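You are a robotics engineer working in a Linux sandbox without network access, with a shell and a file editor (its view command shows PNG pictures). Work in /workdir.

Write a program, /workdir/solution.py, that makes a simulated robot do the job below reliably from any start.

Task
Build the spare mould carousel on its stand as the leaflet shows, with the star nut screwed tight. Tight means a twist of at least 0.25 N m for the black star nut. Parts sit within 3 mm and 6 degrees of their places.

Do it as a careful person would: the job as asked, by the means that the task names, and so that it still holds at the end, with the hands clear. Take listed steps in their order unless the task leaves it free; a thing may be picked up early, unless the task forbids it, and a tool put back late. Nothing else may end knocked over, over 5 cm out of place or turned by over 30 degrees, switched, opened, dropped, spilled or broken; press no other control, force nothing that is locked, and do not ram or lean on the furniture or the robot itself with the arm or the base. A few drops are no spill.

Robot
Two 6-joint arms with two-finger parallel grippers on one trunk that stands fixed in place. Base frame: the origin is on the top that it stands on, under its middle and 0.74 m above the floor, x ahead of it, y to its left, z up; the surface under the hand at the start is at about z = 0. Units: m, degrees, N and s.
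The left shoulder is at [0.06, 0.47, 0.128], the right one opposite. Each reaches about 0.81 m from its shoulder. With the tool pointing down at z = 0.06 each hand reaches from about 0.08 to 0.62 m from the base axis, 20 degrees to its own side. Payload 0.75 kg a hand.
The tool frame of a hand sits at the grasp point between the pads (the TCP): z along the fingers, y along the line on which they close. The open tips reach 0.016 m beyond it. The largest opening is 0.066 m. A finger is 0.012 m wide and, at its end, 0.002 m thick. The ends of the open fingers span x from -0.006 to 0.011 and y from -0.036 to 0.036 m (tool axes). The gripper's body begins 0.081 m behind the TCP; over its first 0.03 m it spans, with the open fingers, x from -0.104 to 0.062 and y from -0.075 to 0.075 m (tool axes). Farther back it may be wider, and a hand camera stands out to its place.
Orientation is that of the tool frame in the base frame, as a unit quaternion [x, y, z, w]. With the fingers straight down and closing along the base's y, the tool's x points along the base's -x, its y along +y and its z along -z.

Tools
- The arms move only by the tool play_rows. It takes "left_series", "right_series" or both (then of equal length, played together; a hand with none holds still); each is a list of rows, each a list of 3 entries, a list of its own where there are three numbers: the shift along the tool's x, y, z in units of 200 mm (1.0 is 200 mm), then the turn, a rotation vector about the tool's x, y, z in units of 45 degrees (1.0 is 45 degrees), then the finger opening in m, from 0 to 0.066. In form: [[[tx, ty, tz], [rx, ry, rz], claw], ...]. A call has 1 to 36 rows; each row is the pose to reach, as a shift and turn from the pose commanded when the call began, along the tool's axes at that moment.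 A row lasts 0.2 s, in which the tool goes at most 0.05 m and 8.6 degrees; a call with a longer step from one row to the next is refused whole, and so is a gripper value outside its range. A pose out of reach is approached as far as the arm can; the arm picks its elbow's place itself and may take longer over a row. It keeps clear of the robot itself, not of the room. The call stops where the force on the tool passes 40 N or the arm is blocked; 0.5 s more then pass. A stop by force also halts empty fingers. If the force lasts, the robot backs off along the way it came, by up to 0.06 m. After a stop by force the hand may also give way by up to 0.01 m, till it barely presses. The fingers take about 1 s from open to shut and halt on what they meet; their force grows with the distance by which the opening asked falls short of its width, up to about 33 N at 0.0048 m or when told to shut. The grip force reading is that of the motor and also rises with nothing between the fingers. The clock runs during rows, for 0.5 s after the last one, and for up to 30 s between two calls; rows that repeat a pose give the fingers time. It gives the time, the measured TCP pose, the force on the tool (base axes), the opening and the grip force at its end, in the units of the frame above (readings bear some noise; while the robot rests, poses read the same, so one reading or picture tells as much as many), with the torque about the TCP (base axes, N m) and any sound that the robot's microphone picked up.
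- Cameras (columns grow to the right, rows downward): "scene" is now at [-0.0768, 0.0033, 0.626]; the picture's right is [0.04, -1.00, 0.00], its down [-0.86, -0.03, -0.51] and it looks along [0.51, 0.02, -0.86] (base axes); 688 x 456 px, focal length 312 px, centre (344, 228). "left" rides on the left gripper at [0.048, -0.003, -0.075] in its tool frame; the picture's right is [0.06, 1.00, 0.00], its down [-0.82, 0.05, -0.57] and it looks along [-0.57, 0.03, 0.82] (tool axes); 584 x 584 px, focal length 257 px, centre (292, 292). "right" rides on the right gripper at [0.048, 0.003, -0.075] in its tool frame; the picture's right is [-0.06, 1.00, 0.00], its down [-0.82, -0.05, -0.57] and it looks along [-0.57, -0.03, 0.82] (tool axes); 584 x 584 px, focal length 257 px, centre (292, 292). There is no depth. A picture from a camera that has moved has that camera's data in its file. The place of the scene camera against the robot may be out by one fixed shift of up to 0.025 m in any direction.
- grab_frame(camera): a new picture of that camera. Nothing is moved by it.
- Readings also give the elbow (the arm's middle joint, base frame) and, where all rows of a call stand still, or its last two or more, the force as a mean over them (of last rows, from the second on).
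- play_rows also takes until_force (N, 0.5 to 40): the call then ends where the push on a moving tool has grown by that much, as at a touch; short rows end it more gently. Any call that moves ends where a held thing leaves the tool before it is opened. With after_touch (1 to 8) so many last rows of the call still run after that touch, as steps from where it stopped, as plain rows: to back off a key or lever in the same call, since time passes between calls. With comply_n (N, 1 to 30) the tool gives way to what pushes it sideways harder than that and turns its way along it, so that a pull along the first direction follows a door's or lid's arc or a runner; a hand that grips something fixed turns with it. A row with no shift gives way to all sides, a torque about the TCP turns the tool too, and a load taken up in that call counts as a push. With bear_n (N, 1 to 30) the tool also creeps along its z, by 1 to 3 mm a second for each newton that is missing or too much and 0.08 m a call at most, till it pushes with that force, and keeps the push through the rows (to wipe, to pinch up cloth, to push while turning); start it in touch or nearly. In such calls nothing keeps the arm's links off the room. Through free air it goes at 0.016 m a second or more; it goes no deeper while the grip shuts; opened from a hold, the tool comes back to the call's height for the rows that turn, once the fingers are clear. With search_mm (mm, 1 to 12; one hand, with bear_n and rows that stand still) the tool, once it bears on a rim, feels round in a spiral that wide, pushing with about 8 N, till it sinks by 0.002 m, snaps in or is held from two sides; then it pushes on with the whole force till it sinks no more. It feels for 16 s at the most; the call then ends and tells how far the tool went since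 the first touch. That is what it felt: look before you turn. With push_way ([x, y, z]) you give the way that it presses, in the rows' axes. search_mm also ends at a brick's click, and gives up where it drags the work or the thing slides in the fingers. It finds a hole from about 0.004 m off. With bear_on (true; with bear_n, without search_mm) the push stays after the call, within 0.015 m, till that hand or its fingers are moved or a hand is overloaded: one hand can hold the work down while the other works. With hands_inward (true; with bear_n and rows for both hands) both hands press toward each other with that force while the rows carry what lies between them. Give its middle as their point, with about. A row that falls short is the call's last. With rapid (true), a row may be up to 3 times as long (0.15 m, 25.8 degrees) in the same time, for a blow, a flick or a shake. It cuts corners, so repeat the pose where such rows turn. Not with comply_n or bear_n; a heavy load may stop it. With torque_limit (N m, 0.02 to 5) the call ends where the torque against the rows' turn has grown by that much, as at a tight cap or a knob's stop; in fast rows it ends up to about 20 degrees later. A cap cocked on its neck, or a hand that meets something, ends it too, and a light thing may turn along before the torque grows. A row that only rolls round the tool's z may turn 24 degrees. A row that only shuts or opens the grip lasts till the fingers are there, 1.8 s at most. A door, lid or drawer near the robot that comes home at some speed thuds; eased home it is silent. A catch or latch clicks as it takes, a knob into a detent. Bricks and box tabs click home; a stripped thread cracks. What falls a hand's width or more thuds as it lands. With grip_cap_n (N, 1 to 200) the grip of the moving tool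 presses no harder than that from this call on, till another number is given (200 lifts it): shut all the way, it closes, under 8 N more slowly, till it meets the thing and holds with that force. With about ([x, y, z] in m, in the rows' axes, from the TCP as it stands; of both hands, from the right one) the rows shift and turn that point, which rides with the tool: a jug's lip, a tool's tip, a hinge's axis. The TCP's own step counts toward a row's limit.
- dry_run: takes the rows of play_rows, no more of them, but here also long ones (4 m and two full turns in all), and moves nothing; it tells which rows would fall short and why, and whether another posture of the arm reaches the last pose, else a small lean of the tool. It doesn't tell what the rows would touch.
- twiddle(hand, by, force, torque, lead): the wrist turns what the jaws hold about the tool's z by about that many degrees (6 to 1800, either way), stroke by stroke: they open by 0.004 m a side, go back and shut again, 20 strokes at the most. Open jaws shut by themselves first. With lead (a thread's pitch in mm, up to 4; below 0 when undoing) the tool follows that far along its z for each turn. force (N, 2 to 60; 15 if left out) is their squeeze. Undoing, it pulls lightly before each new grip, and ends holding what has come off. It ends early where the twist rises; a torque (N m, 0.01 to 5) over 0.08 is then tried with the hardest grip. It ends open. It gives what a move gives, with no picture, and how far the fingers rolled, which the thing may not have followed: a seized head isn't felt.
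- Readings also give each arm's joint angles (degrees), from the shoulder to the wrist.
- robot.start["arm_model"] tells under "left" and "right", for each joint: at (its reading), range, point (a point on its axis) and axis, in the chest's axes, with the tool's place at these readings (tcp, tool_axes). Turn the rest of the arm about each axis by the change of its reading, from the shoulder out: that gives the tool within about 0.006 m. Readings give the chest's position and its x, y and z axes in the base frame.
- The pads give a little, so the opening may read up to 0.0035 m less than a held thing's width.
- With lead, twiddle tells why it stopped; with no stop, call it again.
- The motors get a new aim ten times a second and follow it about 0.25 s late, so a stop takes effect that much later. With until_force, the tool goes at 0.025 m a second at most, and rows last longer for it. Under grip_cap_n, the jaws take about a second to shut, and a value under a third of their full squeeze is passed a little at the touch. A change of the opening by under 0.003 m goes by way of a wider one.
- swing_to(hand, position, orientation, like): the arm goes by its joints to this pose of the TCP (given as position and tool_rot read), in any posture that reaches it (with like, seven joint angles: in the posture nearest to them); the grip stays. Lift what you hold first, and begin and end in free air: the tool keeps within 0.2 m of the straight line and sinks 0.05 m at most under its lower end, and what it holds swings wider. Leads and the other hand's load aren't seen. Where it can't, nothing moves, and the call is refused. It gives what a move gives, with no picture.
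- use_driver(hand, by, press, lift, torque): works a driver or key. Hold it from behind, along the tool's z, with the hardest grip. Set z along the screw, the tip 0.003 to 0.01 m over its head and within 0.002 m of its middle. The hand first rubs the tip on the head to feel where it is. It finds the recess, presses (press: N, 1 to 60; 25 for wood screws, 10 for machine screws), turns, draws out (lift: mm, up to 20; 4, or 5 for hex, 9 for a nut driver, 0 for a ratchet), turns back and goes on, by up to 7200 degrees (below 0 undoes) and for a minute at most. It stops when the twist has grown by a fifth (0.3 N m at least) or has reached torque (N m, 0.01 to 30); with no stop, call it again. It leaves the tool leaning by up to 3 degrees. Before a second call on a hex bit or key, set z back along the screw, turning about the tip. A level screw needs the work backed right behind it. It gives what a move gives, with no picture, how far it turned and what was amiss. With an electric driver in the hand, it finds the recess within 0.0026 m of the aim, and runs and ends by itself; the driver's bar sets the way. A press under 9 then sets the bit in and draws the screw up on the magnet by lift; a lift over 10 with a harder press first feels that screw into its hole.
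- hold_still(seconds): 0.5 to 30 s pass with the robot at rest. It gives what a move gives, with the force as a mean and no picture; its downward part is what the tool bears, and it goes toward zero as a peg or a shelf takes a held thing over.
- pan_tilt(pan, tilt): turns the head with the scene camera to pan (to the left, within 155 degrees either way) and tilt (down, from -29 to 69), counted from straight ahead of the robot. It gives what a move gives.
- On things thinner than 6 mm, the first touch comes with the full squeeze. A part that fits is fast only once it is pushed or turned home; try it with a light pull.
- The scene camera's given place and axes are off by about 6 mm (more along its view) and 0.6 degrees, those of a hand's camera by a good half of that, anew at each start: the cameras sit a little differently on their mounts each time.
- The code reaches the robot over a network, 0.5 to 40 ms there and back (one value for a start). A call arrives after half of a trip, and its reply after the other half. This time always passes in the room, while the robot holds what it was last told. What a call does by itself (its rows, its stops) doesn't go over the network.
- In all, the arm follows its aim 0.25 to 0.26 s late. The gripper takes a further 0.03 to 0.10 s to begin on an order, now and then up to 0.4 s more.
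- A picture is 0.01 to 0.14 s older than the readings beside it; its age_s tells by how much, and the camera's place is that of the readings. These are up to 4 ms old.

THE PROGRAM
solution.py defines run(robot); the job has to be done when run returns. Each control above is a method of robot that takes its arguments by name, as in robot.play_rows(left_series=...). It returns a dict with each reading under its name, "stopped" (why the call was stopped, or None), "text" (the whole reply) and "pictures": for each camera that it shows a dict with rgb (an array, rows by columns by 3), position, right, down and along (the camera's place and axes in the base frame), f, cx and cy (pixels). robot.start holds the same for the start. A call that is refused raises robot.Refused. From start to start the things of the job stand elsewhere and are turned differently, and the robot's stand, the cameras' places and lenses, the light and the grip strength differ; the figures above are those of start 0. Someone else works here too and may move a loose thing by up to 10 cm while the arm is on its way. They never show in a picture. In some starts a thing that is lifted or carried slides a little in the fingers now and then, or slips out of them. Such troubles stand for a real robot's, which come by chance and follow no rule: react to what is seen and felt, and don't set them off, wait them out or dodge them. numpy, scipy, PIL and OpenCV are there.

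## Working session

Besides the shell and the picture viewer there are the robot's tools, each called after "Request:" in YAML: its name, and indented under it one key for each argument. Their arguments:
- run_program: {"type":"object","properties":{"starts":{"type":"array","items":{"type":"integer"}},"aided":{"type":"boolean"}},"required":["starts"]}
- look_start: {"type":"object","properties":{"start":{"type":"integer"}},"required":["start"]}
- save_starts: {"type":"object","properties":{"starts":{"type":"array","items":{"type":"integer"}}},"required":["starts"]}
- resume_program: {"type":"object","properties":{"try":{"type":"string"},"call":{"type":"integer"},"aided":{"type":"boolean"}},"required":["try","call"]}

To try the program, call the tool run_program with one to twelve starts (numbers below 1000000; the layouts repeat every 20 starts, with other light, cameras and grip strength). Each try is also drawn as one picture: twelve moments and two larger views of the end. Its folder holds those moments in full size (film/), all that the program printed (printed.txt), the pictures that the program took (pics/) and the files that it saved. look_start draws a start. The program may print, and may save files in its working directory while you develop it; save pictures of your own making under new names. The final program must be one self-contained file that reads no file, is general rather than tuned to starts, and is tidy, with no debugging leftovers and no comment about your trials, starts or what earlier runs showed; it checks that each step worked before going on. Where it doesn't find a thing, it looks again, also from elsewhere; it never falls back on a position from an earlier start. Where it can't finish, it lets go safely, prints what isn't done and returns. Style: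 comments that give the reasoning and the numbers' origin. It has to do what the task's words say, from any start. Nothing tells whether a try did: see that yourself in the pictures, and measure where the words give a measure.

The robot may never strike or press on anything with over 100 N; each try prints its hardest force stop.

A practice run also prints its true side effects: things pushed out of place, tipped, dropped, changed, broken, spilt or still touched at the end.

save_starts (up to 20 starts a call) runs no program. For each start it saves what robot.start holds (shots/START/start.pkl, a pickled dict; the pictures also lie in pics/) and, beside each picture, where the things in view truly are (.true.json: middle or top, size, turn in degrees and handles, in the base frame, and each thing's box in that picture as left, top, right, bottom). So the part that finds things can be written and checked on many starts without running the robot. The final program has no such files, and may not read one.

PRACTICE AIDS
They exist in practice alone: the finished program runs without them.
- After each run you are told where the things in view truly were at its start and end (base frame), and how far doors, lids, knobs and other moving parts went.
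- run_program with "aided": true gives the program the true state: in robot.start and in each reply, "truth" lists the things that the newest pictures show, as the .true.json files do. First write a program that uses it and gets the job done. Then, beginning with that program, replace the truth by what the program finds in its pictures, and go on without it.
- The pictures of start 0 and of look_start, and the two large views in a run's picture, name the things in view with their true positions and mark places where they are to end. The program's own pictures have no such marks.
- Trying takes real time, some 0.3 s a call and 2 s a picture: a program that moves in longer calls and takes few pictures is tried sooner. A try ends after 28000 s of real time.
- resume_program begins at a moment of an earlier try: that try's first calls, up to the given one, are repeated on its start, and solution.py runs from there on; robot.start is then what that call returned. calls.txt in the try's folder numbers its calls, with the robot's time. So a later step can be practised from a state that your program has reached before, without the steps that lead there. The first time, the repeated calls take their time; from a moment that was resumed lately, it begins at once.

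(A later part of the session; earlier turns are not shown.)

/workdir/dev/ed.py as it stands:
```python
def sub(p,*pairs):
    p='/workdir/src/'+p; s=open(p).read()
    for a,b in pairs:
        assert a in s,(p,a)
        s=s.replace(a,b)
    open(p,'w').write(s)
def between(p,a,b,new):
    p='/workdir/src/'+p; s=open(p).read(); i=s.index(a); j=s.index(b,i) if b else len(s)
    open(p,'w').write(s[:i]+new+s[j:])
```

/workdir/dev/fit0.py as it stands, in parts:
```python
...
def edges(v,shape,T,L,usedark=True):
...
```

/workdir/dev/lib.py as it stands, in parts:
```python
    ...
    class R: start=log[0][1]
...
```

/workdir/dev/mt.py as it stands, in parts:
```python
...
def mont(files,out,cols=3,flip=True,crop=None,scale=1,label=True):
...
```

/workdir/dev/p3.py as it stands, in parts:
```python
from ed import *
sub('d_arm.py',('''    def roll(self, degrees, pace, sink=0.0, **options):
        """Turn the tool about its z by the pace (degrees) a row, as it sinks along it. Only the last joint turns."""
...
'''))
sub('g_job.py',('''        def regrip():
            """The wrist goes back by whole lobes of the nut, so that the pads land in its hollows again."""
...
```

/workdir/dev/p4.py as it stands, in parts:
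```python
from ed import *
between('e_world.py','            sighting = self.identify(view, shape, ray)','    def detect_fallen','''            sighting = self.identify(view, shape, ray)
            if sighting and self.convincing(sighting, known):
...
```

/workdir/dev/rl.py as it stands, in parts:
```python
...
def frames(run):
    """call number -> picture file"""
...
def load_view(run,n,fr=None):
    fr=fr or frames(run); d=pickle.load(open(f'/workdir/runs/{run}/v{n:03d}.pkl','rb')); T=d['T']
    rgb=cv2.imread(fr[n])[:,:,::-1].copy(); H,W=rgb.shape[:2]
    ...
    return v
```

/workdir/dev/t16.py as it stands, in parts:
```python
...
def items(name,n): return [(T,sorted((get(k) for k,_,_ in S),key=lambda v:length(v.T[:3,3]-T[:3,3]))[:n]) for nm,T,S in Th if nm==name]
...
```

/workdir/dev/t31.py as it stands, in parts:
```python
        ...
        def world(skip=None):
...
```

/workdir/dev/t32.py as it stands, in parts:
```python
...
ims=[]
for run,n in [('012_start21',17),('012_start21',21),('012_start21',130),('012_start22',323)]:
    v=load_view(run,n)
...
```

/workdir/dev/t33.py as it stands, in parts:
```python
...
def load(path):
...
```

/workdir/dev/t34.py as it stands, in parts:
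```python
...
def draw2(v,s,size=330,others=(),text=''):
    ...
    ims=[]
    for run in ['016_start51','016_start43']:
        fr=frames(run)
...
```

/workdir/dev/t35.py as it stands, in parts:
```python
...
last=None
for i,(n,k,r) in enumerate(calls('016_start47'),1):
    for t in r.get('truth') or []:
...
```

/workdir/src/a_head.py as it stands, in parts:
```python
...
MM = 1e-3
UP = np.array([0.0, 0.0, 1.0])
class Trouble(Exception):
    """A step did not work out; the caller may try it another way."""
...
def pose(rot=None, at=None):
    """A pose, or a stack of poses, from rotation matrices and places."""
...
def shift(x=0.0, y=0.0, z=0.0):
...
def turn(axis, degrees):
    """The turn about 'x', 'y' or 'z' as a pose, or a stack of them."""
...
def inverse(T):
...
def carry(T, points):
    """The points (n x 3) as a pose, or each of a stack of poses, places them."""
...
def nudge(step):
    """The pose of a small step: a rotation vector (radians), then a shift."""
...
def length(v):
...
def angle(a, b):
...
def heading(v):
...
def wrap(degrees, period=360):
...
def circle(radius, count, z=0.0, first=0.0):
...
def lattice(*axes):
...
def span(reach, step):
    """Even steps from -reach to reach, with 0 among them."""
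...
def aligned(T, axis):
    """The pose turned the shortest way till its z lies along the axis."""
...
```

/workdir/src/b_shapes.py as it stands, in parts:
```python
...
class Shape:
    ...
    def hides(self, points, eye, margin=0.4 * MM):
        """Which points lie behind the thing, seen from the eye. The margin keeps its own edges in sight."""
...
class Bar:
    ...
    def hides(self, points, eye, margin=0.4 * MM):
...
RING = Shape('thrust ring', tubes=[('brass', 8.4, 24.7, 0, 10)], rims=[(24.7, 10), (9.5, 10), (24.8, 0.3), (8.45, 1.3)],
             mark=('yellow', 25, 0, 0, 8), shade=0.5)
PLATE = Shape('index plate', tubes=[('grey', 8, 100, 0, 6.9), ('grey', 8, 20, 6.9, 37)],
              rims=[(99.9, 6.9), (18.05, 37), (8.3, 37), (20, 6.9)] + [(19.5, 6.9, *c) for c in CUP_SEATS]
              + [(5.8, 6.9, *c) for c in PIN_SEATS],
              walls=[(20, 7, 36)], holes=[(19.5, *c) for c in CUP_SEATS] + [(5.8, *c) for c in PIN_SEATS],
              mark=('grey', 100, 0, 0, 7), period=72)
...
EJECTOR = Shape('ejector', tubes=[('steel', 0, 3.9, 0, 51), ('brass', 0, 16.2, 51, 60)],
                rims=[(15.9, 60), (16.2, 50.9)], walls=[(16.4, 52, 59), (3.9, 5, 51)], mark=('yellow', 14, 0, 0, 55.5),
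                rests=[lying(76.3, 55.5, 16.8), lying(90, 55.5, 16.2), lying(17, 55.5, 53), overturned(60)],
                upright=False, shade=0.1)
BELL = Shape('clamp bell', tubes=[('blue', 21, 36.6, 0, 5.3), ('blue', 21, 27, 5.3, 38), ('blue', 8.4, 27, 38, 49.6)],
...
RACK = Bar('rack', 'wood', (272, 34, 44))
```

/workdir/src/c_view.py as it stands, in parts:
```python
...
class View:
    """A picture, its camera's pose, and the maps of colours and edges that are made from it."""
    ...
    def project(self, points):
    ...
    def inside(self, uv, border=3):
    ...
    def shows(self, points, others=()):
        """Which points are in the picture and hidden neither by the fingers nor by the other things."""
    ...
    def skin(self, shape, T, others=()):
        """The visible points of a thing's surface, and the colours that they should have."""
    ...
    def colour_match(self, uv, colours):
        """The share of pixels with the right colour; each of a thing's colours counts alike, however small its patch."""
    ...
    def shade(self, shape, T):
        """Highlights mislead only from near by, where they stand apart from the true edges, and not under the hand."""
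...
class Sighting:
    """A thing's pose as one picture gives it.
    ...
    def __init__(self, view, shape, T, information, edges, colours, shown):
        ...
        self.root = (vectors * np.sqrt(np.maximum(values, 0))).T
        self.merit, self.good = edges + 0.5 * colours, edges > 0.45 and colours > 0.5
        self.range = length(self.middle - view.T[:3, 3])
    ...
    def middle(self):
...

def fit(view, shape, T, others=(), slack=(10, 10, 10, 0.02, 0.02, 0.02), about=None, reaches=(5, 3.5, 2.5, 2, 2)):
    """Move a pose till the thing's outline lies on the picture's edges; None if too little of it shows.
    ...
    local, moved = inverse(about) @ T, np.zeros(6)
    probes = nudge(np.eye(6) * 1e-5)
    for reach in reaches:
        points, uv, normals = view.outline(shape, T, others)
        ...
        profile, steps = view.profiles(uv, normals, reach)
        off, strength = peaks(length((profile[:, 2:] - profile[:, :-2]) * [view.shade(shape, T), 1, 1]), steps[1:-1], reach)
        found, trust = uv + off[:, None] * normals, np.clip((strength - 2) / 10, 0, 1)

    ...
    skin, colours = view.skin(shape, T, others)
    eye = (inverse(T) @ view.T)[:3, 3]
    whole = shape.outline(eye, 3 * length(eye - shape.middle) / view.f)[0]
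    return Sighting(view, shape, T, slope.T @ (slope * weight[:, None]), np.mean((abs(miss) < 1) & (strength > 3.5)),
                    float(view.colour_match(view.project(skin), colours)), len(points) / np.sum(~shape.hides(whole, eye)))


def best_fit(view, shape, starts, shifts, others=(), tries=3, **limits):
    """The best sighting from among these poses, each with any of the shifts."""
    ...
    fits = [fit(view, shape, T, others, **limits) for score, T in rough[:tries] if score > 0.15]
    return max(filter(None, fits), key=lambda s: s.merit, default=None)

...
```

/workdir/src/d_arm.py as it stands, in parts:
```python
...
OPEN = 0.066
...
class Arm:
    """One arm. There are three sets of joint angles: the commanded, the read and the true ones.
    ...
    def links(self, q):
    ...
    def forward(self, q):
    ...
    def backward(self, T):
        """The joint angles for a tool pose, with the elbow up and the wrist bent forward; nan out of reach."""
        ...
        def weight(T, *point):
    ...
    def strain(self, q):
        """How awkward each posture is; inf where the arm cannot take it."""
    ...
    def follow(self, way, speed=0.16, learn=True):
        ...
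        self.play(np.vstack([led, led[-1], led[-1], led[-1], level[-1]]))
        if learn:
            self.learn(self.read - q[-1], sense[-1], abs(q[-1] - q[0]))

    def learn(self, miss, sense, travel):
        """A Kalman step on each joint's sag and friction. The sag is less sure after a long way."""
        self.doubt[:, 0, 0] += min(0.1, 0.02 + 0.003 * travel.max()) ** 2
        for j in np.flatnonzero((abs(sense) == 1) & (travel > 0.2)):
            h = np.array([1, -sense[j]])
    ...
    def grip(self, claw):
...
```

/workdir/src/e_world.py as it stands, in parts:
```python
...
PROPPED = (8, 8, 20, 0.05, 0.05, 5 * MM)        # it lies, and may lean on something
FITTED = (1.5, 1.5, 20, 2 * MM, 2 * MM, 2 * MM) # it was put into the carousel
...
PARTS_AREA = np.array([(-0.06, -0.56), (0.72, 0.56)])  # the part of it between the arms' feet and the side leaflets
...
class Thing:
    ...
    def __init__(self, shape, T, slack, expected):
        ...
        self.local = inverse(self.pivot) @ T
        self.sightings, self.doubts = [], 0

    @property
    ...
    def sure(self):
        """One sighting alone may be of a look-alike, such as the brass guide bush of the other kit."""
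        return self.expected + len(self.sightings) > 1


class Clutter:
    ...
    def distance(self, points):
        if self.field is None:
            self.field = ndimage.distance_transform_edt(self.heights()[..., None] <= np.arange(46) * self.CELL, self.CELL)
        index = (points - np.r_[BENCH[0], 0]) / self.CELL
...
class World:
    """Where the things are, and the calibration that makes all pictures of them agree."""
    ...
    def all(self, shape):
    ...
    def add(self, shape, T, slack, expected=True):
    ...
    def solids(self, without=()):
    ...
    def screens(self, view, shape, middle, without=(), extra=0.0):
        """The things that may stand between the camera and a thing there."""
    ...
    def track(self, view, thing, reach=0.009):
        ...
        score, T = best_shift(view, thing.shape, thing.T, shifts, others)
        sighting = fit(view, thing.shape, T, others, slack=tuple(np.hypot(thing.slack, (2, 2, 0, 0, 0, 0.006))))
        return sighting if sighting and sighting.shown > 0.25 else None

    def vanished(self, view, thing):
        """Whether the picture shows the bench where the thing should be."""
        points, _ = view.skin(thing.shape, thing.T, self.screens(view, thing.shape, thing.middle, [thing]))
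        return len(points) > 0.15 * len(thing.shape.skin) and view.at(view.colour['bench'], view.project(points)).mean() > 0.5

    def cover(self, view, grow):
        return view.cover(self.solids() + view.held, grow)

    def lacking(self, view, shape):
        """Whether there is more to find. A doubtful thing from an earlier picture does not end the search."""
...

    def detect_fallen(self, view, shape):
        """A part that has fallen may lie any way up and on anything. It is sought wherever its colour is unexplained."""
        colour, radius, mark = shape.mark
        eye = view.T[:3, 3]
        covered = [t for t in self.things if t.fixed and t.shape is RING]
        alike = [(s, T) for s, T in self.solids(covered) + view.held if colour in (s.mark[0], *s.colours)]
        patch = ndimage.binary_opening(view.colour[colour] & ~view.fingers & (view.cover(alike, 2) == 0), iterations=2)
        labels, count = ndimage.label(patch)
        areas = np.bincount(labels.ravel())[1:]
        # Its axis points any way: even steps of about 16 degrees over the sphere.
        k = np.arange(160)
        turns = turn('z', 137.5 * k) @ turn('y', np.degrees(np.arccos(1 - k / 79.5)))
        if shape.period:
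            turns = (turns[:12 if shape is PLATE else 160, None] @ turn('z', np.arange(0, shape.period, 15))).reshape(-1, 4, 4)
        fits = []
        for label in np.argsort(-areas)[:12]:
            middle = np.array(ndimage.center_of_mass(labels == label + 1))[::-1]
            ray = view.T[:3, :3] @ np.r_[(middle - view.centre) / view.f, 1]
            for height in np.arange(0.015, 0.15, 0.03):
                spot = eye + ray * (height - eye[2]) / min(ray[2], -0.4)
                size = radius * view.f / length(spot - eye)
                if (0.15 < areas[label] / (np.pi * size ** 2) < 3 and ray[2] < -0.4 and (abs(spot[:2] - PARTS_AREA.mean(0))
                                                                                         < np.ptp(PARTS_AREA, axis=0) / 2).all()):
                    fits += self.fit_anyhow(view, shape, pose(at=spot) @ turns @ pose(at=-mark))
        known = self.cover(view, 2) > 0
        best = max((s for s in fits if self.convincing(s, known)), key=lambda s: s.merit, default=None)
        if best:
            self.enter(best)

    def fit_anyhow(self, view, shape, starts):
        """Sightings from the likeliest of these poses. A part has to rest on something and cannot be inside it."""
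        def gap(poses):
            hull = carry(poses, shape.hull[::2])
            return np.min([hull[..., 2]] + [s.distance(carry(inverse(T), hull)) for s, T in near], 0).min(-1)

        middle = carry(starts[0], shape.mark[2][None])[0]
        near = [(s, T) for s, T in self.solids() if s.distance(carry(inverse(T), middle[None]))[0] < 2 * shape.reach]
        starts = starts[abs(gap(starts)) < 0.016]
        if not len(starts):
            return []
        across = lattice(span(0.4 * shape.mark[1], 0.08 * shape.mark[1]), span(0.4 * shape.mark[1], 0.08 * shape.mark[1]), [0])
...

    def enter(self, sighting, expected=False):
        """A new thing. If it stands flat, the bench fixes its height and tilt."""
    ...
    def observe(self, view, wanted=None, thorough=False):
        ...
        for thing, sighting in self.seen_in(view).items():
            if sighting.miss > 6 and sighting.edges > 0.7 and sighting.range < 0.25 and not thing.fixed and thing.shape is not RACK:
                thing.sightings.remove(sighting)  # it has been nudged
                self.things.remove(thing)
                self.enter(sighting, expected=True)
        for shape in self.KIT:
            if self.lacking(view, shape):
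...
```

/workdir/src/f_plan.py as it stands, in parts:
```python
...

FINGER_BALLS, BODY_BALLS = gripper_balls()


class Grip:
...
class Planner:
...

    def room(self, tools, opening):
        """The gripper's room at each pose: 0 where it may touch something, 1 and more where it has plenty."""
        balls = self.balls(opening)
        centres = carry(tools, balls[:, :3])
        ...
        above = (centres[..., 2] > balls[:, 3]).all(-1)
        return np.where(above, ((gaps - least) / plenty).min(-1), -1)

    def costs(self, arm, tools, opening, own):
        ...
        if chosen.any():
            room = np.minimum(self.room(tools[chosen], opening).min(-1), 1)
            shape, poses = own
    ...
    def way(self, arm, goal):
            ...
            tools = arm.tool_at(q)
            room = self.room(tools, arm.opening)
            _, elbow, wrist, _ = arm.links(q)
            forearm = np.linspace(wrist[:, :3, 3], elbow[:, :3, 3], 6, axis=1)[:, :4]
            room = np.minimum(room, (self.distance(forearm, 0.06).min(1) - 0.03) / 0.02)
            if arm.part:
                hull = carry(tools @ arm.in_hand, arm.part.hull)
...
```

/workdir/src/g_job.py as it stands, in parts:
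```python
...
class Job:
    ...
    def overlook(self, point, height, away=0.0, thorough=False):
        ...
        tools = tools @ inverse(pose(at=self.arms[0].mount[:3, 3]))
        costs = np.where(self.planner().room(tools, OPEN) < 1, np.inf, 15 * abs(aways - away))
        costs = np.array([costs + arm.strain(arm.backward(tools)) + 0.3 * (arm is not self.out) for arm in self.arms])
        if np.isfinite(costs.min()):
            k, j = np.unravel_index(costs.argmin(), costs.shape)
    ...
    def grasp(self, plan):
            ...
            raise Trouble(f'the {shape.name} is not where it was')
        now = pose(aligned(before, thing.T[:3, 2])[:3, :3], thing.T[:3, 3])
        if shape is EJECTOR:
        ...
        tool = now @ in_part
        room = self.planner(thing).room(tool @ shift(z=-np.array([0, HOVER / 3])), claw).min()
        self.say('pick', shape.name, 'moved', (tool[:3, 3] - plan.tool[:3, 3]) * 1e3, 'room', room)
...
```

```bash
cd /workdir/dev; cat > t36.py <<'E'
from rl import *
import sys,collections
np.set_printoptions(precision=2)
OPT={}
def outline(self, shape, T, others=(), pitch=3):
    eye = (inverse(T) @ self.T)[:3, 3]
    points, ways = shape.outline(eye, pitch * length(eye - shape.middle) / self.f)
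    keep = ~shape.hides(points, eye) & self.shows(carry(T, points), others)
    keep &= length(np.cross(ways, eye-points)) > OPT['fore']*length(eye-points)
    points, ways = points[keep], ways[keep]
    uv = self.project(carry(T, points))
    along = self.project(carry(T, points + 1e-4 * ways)) - uv
    return points, uv, along[:, ::-1] * [1, -1] / (length(along)[:, None] + 1e-12)
View.outline=outline
s=open('/workdir/src/c_view.py').read(); s=s[s.index('def fit('):s.index('def best_fit')]
s=s.replace("np.clip((strength - 2) / 10, 0, 1)","np.clip((strength - OPT['t0']) / OPT['t1'], 0, 1)")
s=s.replace("(abs(miss) < 1) & (strength > 3.5)","(abs(miss) < max(1,OPT['tol']*MM*view.f/length(eye-shape.middle))) & (strength > OPT['thr'])")
exec(s)
BASE=dict(fore=0,t0=2,t1=10,tol=0,thr=3.5,shade=.1)
V={'base':{},
   'fore':dict(fore=.45),
   'f+tol':dict(fore=.45,tol=.7),
   'f+tol+thr2':dict(fore=.45,tol=.7,thr=2,t0=1,t1=6),
   's.03 thr2':dict(fore=.45,tol=.7,thr=2,t0=1,t1=6,shade=.03),
   's.03 thr1.5':dict(fore=.45,tol=.7,thr=1.5,t0=1,t1=4,shade=.03),
   's.0 thr1.5':dict(fore=.45,tol=.7,thr=1.5,t0=1,t1=4,shade=.0),
   }
RUNS=['016_start51','016_start43','016_start47','016_start54','012_start21','012_start22']
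rng=np.random.default_rng(0); R=collections.defaultdict(list)
for run in RUNS:
    fr=frames(run)
    for n in fr:
        f=f'/workdir/runs/{run}/v{n:03d}.pkl'
        if not os.path.exists(f): continue
        d=pickle.load(open(f,'rb'))
        c=[T for s,T,k in d['things'] if s=='ejector' and length(T[:3,3]-d['T'][:3,3])<.24 and T[2,2]<.5 and T[2,3]<.02]
        if not c: continue
        v=load_view(run,n,fr)
        for T in c:
            w=World([])
            for s,T2,k in v.things:
                if T2 is not T and not(s is EJECTOR and length(T2[:3,3]-T[:3,3])<1e-4): w.add(s,T2,FITTED)
            mid=pose(at=carry(T,EJECTOR.middle[None])[0])
            if not v.inside(v.project(mid[None,:3,3]),20)[0]: continue
            good=mid@nudge(rng.normal(size=6)*[.03,.03,.04,.002,.002,.001])@inverse(mid)@T
            head=pose(at=carry(T,EJECTOR.mark[2][None])[0]); bad=head@turn('z',rng.choice([-35,35]))@inverse(head)@T
            off=shift(*(circle(.045,1,first=rng.random()*360)[0]))@T
            for name,o in V.items():
                OPT.update(BASE); OPT.update(o); EJECTOR.shade=OPT['shade']
                for kind,T0 in(('good',good),('turned',bad),('off',off)):
                    t=w.add(EJECTOR,T0,PROPPED); s=w.track(v,t); w.things.remove(t)
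                    if s and s.shown>.6: R[name,kind].append((run,n,tuple((mid[:2,3]*25).round()),s.edges,s.colours,heading(s.T[:3,2]),angle(s.T[:3,2],UP),heading(T[:3,2]),length(s.middle-mid[:3,3]),s.range))
pickle.dump(dict(R),open('t36.pkl','wb'))
for name in V:
    g=R[name,'good']; e=np.array([r[3] for r in g]); dh=abs(wrap(np.array([r[5]-r[7] for r in g]))); tl=np.array([r[6] for r in g])
    tu=[r[3] for r in R[name,'turned'] if abs(wrap(r[5]-r[7]))>12]; of=[r[3] for r in R[name,'off'] if r[8]>.01]
    print('%-12s n%d edges pct5,25,50 %s | dhead 50,90,97 %s | tilt 5,50,95 %s | turned n%d 50,90,max %s | off 50,90,max %s'%(name,len(g),np.percentile(e,[5,25,50]),np.percentile(dh,[50,90,97]),np.percentile(tl,[5,50,95]),len(tu),np.percentile(tu,[50,90,100]),np.percentile(of,[50,90,100])))
E
time python3 t36.py
```

```text
base         n95 edges pct5,25,50 [0.53 0.64 0.73] | dhead 50,90,97 [0.27 2.13 3.55] | tilt 5,50,95 [72.5  75.69 81.91] | turned n92 50,90,max [0.18 0.26 0.78] | off 50,90,max [0.06 0.12 0.19]
fore         n94 edges pct5,25,50 [0.56 0.64 0.73] | dhead 50,90,97 [0.29 2.31 3.48] | tilt 5,50,95 [72.7  75.68 82.19] | turned n91 50,90,max [0.18 0.27 0.79] | off 50,90,max [0.06 0.12 0.19]
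f+tol        n94 edges pct5,25,50 [0.56 0.64 0.73] | dhead 50,90,97 [0.29 2.31 3.48] | tilt 5,50,95 [72.7  75.68 82.19] | turned n91 50,90,max [0.18 0.27 0.79] | off 50,90,max [0.06 0.12 0.19]
f+tol+thr2   n94 edges pct5,25,50 [0.56 0.64 0.73] | dhead 50,90,97 [0.29 2.31 3.48] | tilt 5,50,95 [72.7  75.68 82.19] | turned n91 50,90,max [0.18 0.27 0.79] | off 50,90,max [0.06 0.12 0.19]
s.03 thr2    n95 edges pct5,25,50 [0.47 0.62 0.72] | dhead 50,90,97 [0.24 1.92 2.96] | tilt 5,50,95 [72.3  75.87 82.1 ] | turned n91 50,90,max [0.18 0.3  0.8 ] | off 50,90,max [0.05 0.11 0.19]
s.03 thr1.5  n95 edges pct5,25,50 [0.47 0.62 0.72] | dhead 50,90,97 [0.24 1.92 2.96] | tilt 5,50,95 [72.3  75.87 82.1 ] | turned n91 50,90,max [0.18 0.3  0.8 ] | off 50,90,max [0.05 0.11 0.19]
s.0 thr1.5   n95 edges pct5,25,50 [0.47 0.62 0.72] | dhead 50,90,97 [0.25 2.27 3.09] | tilt 5,50,95 [72.34 75.94 82.09] | turned n91 50,90,max [0.18 0.29 0.8 ] | off 50,90,max [0.05 0.11 0.19]
real	1m38.933s
user	1m37.725s
sys	0m0.833s
```

```bash
cd /workdir/dev; sed -i 's/^exec(s)$/import lib; lib.OPT=OPT; exec(s,lib.__dict__)/' t36.py; time python3 t36.py
```

```text
base         n95 edges pct5,25,50 [0.53 0.64 0.73] | dhead 50,90,97 [0.27 2.13 3.55] | tilt 5,50,95 [72.5  75.69 81.91] | turned n92 50,90,max [0.18 0.26 0.78] | off 50,90,max [0.06 0.12 0.19]
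fore         n94 edges pct5,25,50 [0.56 0.64 0.73] | dhead 50,90,97 [0.29 2.31 3.48] | tilt 5,50,95 [72.7  75.68 82.19] | turned n91 50,90,max [0.18 0.27 0.79] | off 50,90,max [0.06 0.12 0.19]
f+tol        n94 edges pct5,25,50 [0.58 0.68 0.74] | dhead 50,90,97 [0.29 2.31 3.48] | tilt 5,50,95 [72.7  75.68 82.19] | turned n91 50,90,max [0.2 0.3 0.8] | off 50,90,max [0.07 0.12 0.19]
f+tol+thr2   n95 edges pct5,25,50 [0.63 0.81 0.89] | dhead 50,90,97 [0.28 2.43 3.57] | tilt 5,50,95 [72.52 75.77 81.9 ] | turned n90 50,90,max [0.23 0.34 0.81] | off 50,90,max [0.07 0.15 0.27]
s.03 thr2    n94 edges pct5,25,50 [0.64 0.76 0.84] | dhead 50,90,97 [0.25 1.87 2.97] | tilt 5,50,95 [72.04 75.92 81.97] | turned n90 50,90,max [0.23 0.33 0.81] | off 50,90,max [0.07 0.15 0.22]
s.03 thr1.5  n94 edges pct5,25,50 [0.68 0.81 0.87] | dhead 50,90,97 [0.23 2.04 3.12] | tilt 5,50,95 [71.98 75.94 81.92] | turned n90 50,90,max [0.26 0.36 0.83] | off 50,90,max [0.09 0.21 0.33]
s.0 thr1.5   n94 edges pct5,25,50 [0.71 0.8  0.87] | dhead 50,90,97 [0.27 1.91 3.08] | tilt 5,50,95 [72.05 75.97 81.96] | turned n90 50,90,max [0.26 0.37 0.81] | off 50,90,max [0.09 0.21 0.33]
real	1m29.109s
user	1m28.515s
sys	0m0.796s
```

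```bash
cd /workdir/dev; cat > e40.py <<'E'
from ed import *
sub('b_shapes.py',("upright=False, shade=0.1)","upright=False, shade=0.06)"))
sub('c_view.py',
("""        keep = ~shape.hides(points, eye) & self.shows(carry(T, points), others)
        points, ways = points[keep], ways[keep]
""","""        keep = ~shape.hides(points, eye) & self.shows(carry(T, points), others)
        keep &= abs(angle(ways, eye - points) - 90) < 65  # edges that run towards the camera blur into corners
        points, ways = points[keep], ways[keep]
"""),
("""    probes = nudge(np.eye(6) * 1e-5)
""","""    probes, shade = nudge(np.eye(6) * 1e-5), view.shade(shape, T)
    faint = min(3.5, 1.5 + 5 * shade)  # the least slope of an edge; the mat's own grain is mostly one of brightness
"""),
("[view.shade(shape, T), 1, 1]), steps[1:-1], reach)","[shade, 1, 1]), steps[1:-1], reach)"),
("np.clip((strength - 2) / 10, 0, 1)","np.clip((strength / faint - 0.55) / 3, 0, 1)"),
("""    whole = shape.outline(eye, 3 * length(eye - shape.middle) / view.f)[0]
    return Sighting(view, shape, T, slope.T @ (slope * weight[:, None]), np.mean((abs(miss) < 1) & (strength > 3.5)),
                    float(view.colour_match(view.project(skin), colours)), len(points) / np.sum(~shape.hides(whole, eye)))
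""","""    pixel = length(eye - shape.middle) / view.f
    whole, ways = shape.outline(eye, 3 * pixel)
    hits = (abs(miss) < max(1, 0.7 * MM / pixel)) & (strength > faint)  # the models leave out bevels of that size
    return Sighting(view, shape, T, slope.T @ (slope * weight[:, None]), hits.mean(),
                    float(view.colour_match(view.project(skin), colours)), len(points) / len(whole))
"""))
# move the own-visibility test into one function
sub('c_view.py',
("""        eye = (inverse(T) @ self.T)[:3, 3]
        points, ways = shape.outline(eye, pitch * length(eye - shape.middle) / self.f)
        keep = ~shape.hides(points, eye) & self.shows(carry(T, points), others)
        keep &= abs(angle(ways, eye - points) - 90) < 65  # edges that run towards the camera blur into corners
        points, ways = points[keep], ways[keep]
""","""        points, ways = self.edges(shape, T, pitch)
        keep = self.shows(carry(T, points), others)
        points, ways = points[keep], ways[keep]
"""),
("""    def outline(self, shape, T, others=(), pitch=3):
""","""    def edges(self, shape, T, pitch=3):
        \"\"\"The edges that a thing turns to the camera. Those that run towards it blur into corners and are left out.\"\"\"
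        eye = (inverse(T) @ self.T)[:3, 3]
        points, ways = shape.outline(eye, pitch * length(eye - shape.middle) / self.f)
        keep = ~shape.hides(points, eye) & (abs(angle(ways, eye - points) - 90) < 65)
        return points[keep], ways[keep]

    def outline(self, shape, T, others=(), pitch=3):
"""),
("""    eye = (inverse(T) @ view.T)[:3, 3]
    pixel = length(eye - shape.middle) / view.f
    whole, ways = shape.outline(eye, 3 * pixel)
""","""    pixel = length(about[:3, 3] - view.T[:3, 3]) / view.f
"""),
("len(points) / len(whole))","len(points) / len(view.edges(shape, T)[0]))"),
("edges > 0.45 and colours > 0.5","edges > 0.45 and colours > max(0.3, min(0.5, 1.1 - edges))"))

sub('e_world.py',
("""        self.sightings, self.doubts = [], 0
""","""        self.sightings = []
        self.doubts = 0  # pictures in a row that should have shown it and did not
        self.strays = 0  # pictures in a row that showed it a little elsewhere
"""),
("""        sighting = fit(view, thing.shape, T, others, slack=tuple(np.hypot(thing.slack, (2, 2, 0, 0, 0, 0.006))))
        return sighting if sighting and sighting.shown > 0.25 else None
""","""        sighting = fit(view, thing.shape, T, others, slack=tuple(np.hypot(thing.slack, (2, 2, 0, 0, 0, 0.006))))
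        if not sighting or sighting.shown < 0.25:
            return None
        if thing.slack is PROPPED and sighting.range < 0.32 and sighting.shown > 0.6 and sighting.colours > 0.15:
            # From afar a lean one way looks much like the opposite one, so a pose in doubt is sought anew.
            sunk = self.gap(thing.shape, sighting.T, thing) < -5 * MM
            if sunk or sighting.edges < 0.7:
                fresh = self.fit_anyhow(view, thing.shape, carry(thing.T, thing.shape.mark[2][None])[0], thing)
                if fresh and fresh.merit > sighting.merit + (-0.1 if sunk else 0.1):
                    return fresh
        return sighting
"""))
between('e_world.py',"    def detect_fallen(","    def enter(",'''    def detect_fallen(self, view, shape):
        """A part that has fallen may lie any way up and on anything. It is sought wherever its colour is unexplained."""
        colour, radius, _ = shape.mark
        eye = view.T[:3, 3]
        covered = [t for t in self.things if t.fixed and t.shape is RING]
        alike = [(s, T) for s, T in self.solids(covered) + view.held if colour in (s.mark[0], *s.colours)]
        patch = ndimage.binary_opening(view.colour[colour] & ~view.fingers & (view.cover(alike, 2) == 0), iterations=2)
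        labels, _ = ndimage.label(patch)
        areas = np.bincount(labels.ravel())[1:]
        fits = []
        for label in np.argsort(-areas)[:12]:
            middle = np.array(ndimage.center_of_mass(labels == label + 1))[::-1]
            ray = view.T[:3, :3] @ np.r_[(middle - view.centre) / view.f, 1]
            for height in np.arange(0.015, 0.15, 0.03):
                spot = eye + ray * (height - eye[2]) / min(ray[2], -0.4)
                filled = areas[label] / np.pi / (radius * view.f / length(spot - eye)) ** 2
                if 0.15 < filled < 3 and ray[2] < -0.4 and (spot[:2] == np.clip(spot[:2], *PARTS_AREA)).all():
                    fits.append(self.fit_anyhow(view, shape, spot))
        known = self.cover(view, 2) > 0
        best = max((s for s in fits if s and self.convincing(s, known)), key=lambda s: s.merit, default=None)
        if best:
            self.enter(best)

    def gap(self, shape, poses, itself=None):
        """How far a part at each pose is from resting on something; below 0 it is sunk in the bench or in a thing."""
        hull = carry(poses, shape.hull[::2])
        gaps, middle = hull[..., 2], hull.reshape(-1, 3).mean(0)
        for other, T in self.solids([itself]):
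            if other.distance(carry(inverse(T), middle[None]))[0] < 2.5 * shape.reach:
                gaps = np.minimum(gaps, other.distance(carry(inverse(T), hull)))
        return gaps.min(-1)

    def fit_anyhow(self, view, shape, spot, itself=None):
        """The best sighting of a part that rests any way up, with its patch of colour about at this spot."""
        k = np.arange(160)  # a spiral of axes over the sphere, about 16 degrees apart
        turns = turn('z', 137.5 * k) @ turn('y', np.degrees(np.arccos(1 - k / 79.5)))
        if shape.period:
            turns = (turns[:12 if shape is PLATE else None, None] @ turn('z', np.arange(0, shape.period, 15))).reshape(-1, 4, 4)
        starts = pose(at=spot) @ turns @ pose(at=-shape.mark[2])
        starts = starts[abs(self.gap(shape, starts, itself)) < 0.016]
        if not len(starts):
            return None
        aside = span(0.4, 0.08) * shape.mark[1]
        shifts, others = lattice(aside, aside, [0]) @ view.T[:3, :3].T, self.screens(view, shape, spot, [itself])
        uv = view.project(carry(starts, shape.skin[::2])[:, None] + shifts[::3, None])
        rough = view.colour_match(uv, shape.colours[::2]).max(1)
        if rough.max() < (0.35 if itself else 0.55):
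            return None
        return best_fit(view, shape, starts[np.argsort(-rough)[:40]], shifts, others, 5,
                        allowed=lambda T: -5 * MM < self.gap(shape, T, itself) < 0.01,
                        slack=(12, 12, 12, 0.02, 0.02, 0.02), reaches=(8, 5, 3.5, 2.5, 2, 2))

''')
sub('c_view.py',("def best_fit(view, shape, starts, shifts, others=(), tries=3, **limits):","def best_fit(view, shape, starts, shifts, others=(), tries=3, allowed=lambda T: True, **limits):"),
("    return max(filter(None, fits), key=lambda s: s.merit, default=None)","    return max((s for s in fits if s and allowed(s.T)), key=lambda s: s.merit, default=None)"))
sub('e_world.py',
("""            if sighting.miss > 6 and sighting.edges > 0.7 and sighting.range < 0.25 and not thing.fixed and thing.shape is not RACK:
                thing.sightings.remove(sighting)  # it has been nudged
                self.things.remove(thing)
                self.enter(sighting, expected=True)
""","""            clear = thing is wanted or sighting.edges > 0.7 and sighting.range < 0.32
            thing.strays = thing.strays + clear if sighting.miss > 6 else 0
            if sighting.miss > 6 and clear and not thing.fixed and thing.shape is not RACK:
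                thing.sightings.remove(sighting)
                # It has been nudged, or was mistaken. A part in its seat seldom moves, so that takes two pictures.
                if thing.strays > (thing.slack is FITTED and thing is not wanted):
                    self.things.remove(thing)
                    self.enter(sighting, expected=True)
"""),
("""        return self.expected + len(self.sightings) > 1
""","""        return self.expected + len(self.sightings) > 1 and (self.fixed or not self.strays or self.slack is not FITTED)
"""))

sub('f_plan.py',
("""FINGER_BALLS, BODY_BALLS = gripper_balls()
""","""FINGER_BALLS, BODY_BALLS = gripper_balls()
FOREARM_BALLS = np.array([(x, 0, 0, r) for x, r in ((50, 45), (100, 30), (140, 25), (180, 25), (220, 32), (260, 35))]) * MM
"""),
("""    def room(self, tools, opening):
        \"\"\"The gripper's room at each pose: 0 where it may touch something, 1 and more where it has plenty.\"\"\"
""","""    def room(self, arm, tools, opening):
        \"\"\"The room of gripper and forearm at each pose: 0 where they may touch something, 1 and more with plenty.\"\"\"
"""),
("""        return np.where(above, ((gaps - least) / plenty).min(-1), -1)
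""","""        forearm = carry(arm.links(np.nan_to_num(arm.backward(tools)))[1], FOREARM_BALLS[:, :3])
        beside = (self.distance(forearm, 0.08) - FOREARM_BALLS[:, 3] - 5 * MM) / (25 * MM)
        return np.where(above, np.minimum(((gaps - least) / plenty).min(-1), beside.min(-1)), -1)
"""),
("self.room(tools[chosen], opening)","self.room(arm, tools[chosen], opening)"),
("""            room = self.room(tools, arm.opening)
            _, elbow, wrist, _ = arm.links(q)
            forearm = np.linspace(wrist[:, :3, 3], elbow[:, :3, 3], 6, axis=1)[:, :4]
            room = np.minimum(room, (self.distance(forearm, 0.06).min(1) - 0.03) / 0.02)
""","""            room = self.room(arm, tools, arm.opening)
"""))
sub('g_job.py',
("""        costs = np.where(self.planner().room(tools, OPEN) < 1, np.inf, 15 * abs(aways - away))
        costs = np.array([costs + arm.strain(arm.backward(tools)) + 0.3 * (arm is not self.out) for arm in self.arms])
""","""        costs = np.array([np.where(self.planner().room(arm, tools, OPEN) < 1, np.inf, arm.strain(arm.backward(tools)))
                          + 15 * abs(aways - away) + 0.3 * (arm is not self.out) for arm in self.arms])
"""),
("self.planner(thing).room(tool @","self.planner(thing).room(arm, tool @"),
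("""        now = pose(aligned(before""","""        if plan.seats and thing in self.seated(shape):
            raise Trouble(f'the {shape.name} is in its seat after all')
        now = pose(aligned(before"""))
sub('d_arm.py',
("""        if learn:
            self.learn(""","""        if learn:
            miss = length((self.forward(self.read) - self.forward(q[-1]))[:3, 3])
            self.missed(miss)
            if miss > 0.02 + 0.03 * self.load:  # in free air it ends within half of that
                self.command = None
                raise Trouble(f'something holds the {self.name} arm back')
            self.learn("""),
("""    def learn(self,""","""    def missed(self, miss):
        pass

    def learn(self,"""))
E
python3 e40.py && cat >> dbg.py <<'E'
def _missed(self,miss):
    if miss>.005: say('   MISS',self.name,miss*1e3,'load',self.load)
Arm.missed=_missed
E
cat > t37.py <<'E'
from t33 import *
import time
np.set_printoptions(precision=3)
job=load('016_start47/s250.pkl')
for t in job.world.things: t.strays=0
t0=time.time(); things=job.loose(EJECTOR); seats=job.vacant(EJECTOR)
for p in (job.plan(things,seats),job.plan_move(things[0],seats)):
    print(time.time()-t0,p.cost)
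    if p.thing:
        u,e,w,t=p.arm.links(p.arm.backward(p.tool)); print(p.grip.tilt,e[:3,3],w[:3,3],t[:3,3],job.planner(p.thing).room(p.arm,p.tool,.05))
for a in job.arms:
    for s in (PARKED,)+LOOKOUTS: print(s,job.planner().room(a,stance(a,*s),OPEN))
E
python3 t37.py; python3 t34.py
```

```text
3.7060163021087646 inf
3.7060439586639404 4.767087761604904
105 [ 0.307 -0.38   0.284] [ 0.576 -0.281  0.195] [ 0.548 -0.386  0.027] 0.8245840913478948
(0.27, 0.43, 0.3, 0, 0) 0.6400000000000001
(0.33, 0.14, 0.23, -50, 10) 1.5716706024912936
(0.45, 0.3, 0.22, 0, 0) 1.0449599306065587
(0.3, 0.34, 0.22, 20, -10) 0.74823760689545
(0.16, 0.17, 0.22, -100, 0) 0.6400000000000001
(0.27, 0.43, 0.3, 0, 0) 0.6400000000000001
(0.33, 0.14, 0.23, -50, 10) 1.5728096423746147
(0.45, 0.3, 0.22, 0, 0) 2.9070631174041814
(0.3, 0.34, 0.22, 20, -10) 0.6480064550687116
(0.16, 0.17, 0.22, -100, 0) 0.6400000000000007
```

View /workdir/view/a.png

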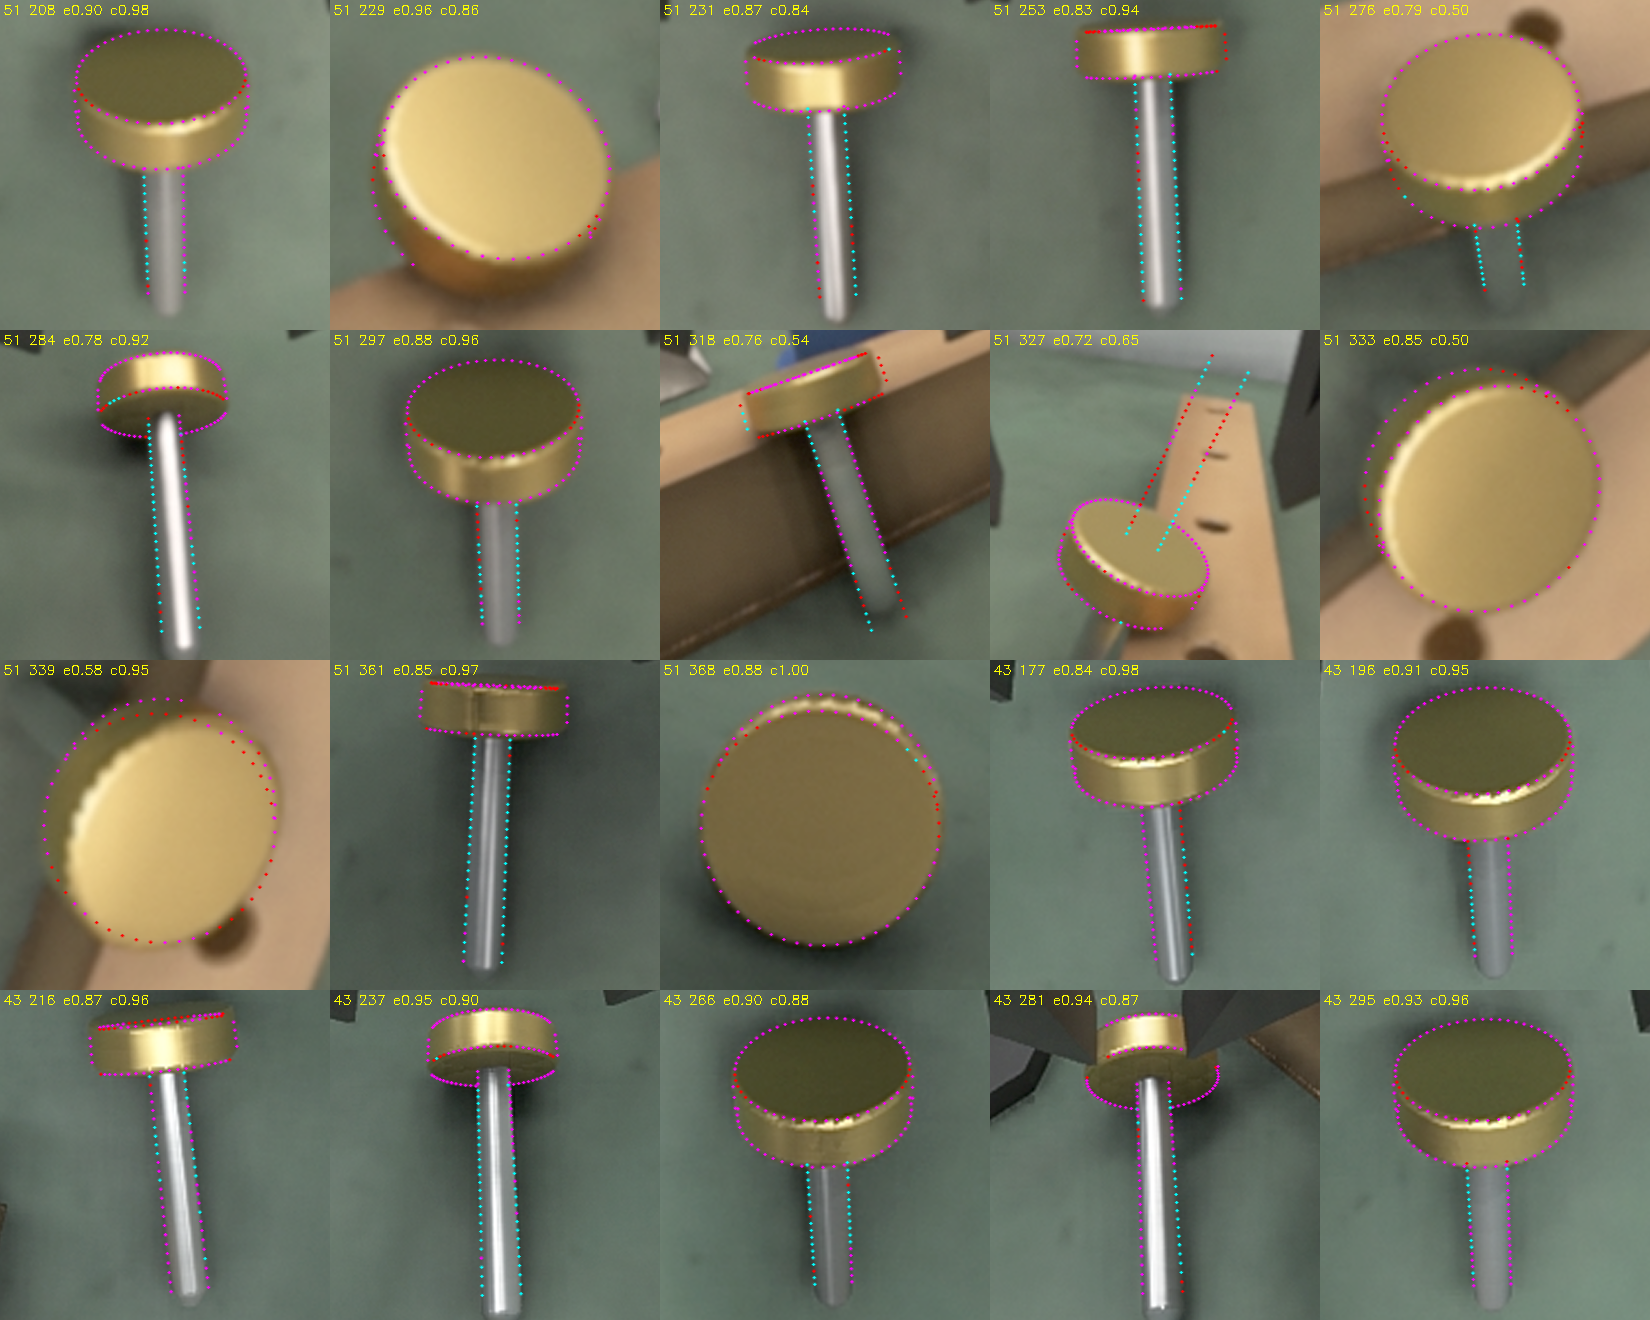

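```bash
cd /workdir/dev; python3 - <<'E'
from ed import *
sub('e_world.py',("np.arange(46) * self.CELL","np.arange(56) * self.CELL"))
E
cat > t38.py <<'E'
from t34 import *
import time
run='016_start51'; fr=frames(run)
T0=[T for s,T,k in pickle.load(open(f'/workdir/runs/{run}/v229.pkl','rb'))['things'] if s=='ejector' and .9<T[2,2]<.99][0]
ims=[]
for n in fr:
    if not os.path.exists(f'/workdir/runs/{run}/v{n:03d}.pkl') or n>340: continue
    d=pickle.load(open(f'/workdir/runs/{run}/v{n:03d}.pkl','rb'))
    if length(d['T'][:3,3]-T0[:3,3])>.34: continue
    v=load_view(run,n,fr)
    if not v.inside(v.project(carry(T0,EJECTOR.mark[2][None])),20)[0]: continue
    w=World([])
    for s,T2,k in v.things:
        if not(s is EJECTOR and length(T2[:3,3]-T0[:3,3])<.06): w.add(s,T2,FITTED)
    t=w.add(EJECTOR,T0,(8,8,20,.05,.05,.005001)); s=w.track(v,t)
    if not s: continue
    t0=time.time(); a=w.fit_anyhow(v,EJECTOR,carry(T0,EJECTOR.mark[2][None])[0]+[.003,-.002,.005],t); t0=time.time()-t0
    for q in (s,a):
        if q: ims.append(draw2(v,q,270,w.screens(v,EJECTOR,t.middle,[t]),'%d e%.2f c%.2f g%.0f a%.0f'%(n,q.edges,q.colours,w.gap(EJECTOR,q.T,t)*1e3,angle(q.T[:3,2],T0[:3,2]))))
        else: ims.append(np.zeros((270,270,3),np.uint8))
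    print(n,round(t0,1),end='; ')
mont(ims[:36],'/workdir/view/a.png',6)
E
python3 t38.py
```

```text
22 0.4; 28 0.4; 30 0.4; 117 0.4; 172 0.0; 229 0.5; 276 0.4; 279 0.4; 281 0.4; 313 0.4; 315 0.4; 318 0.4; 321 0.3; 323 0.3; 325 0.4; 327 0.5; 329 0.4; 331 0.4; 333 0.4; 335 0.3; 337 0.4; 339 0.4; 
```

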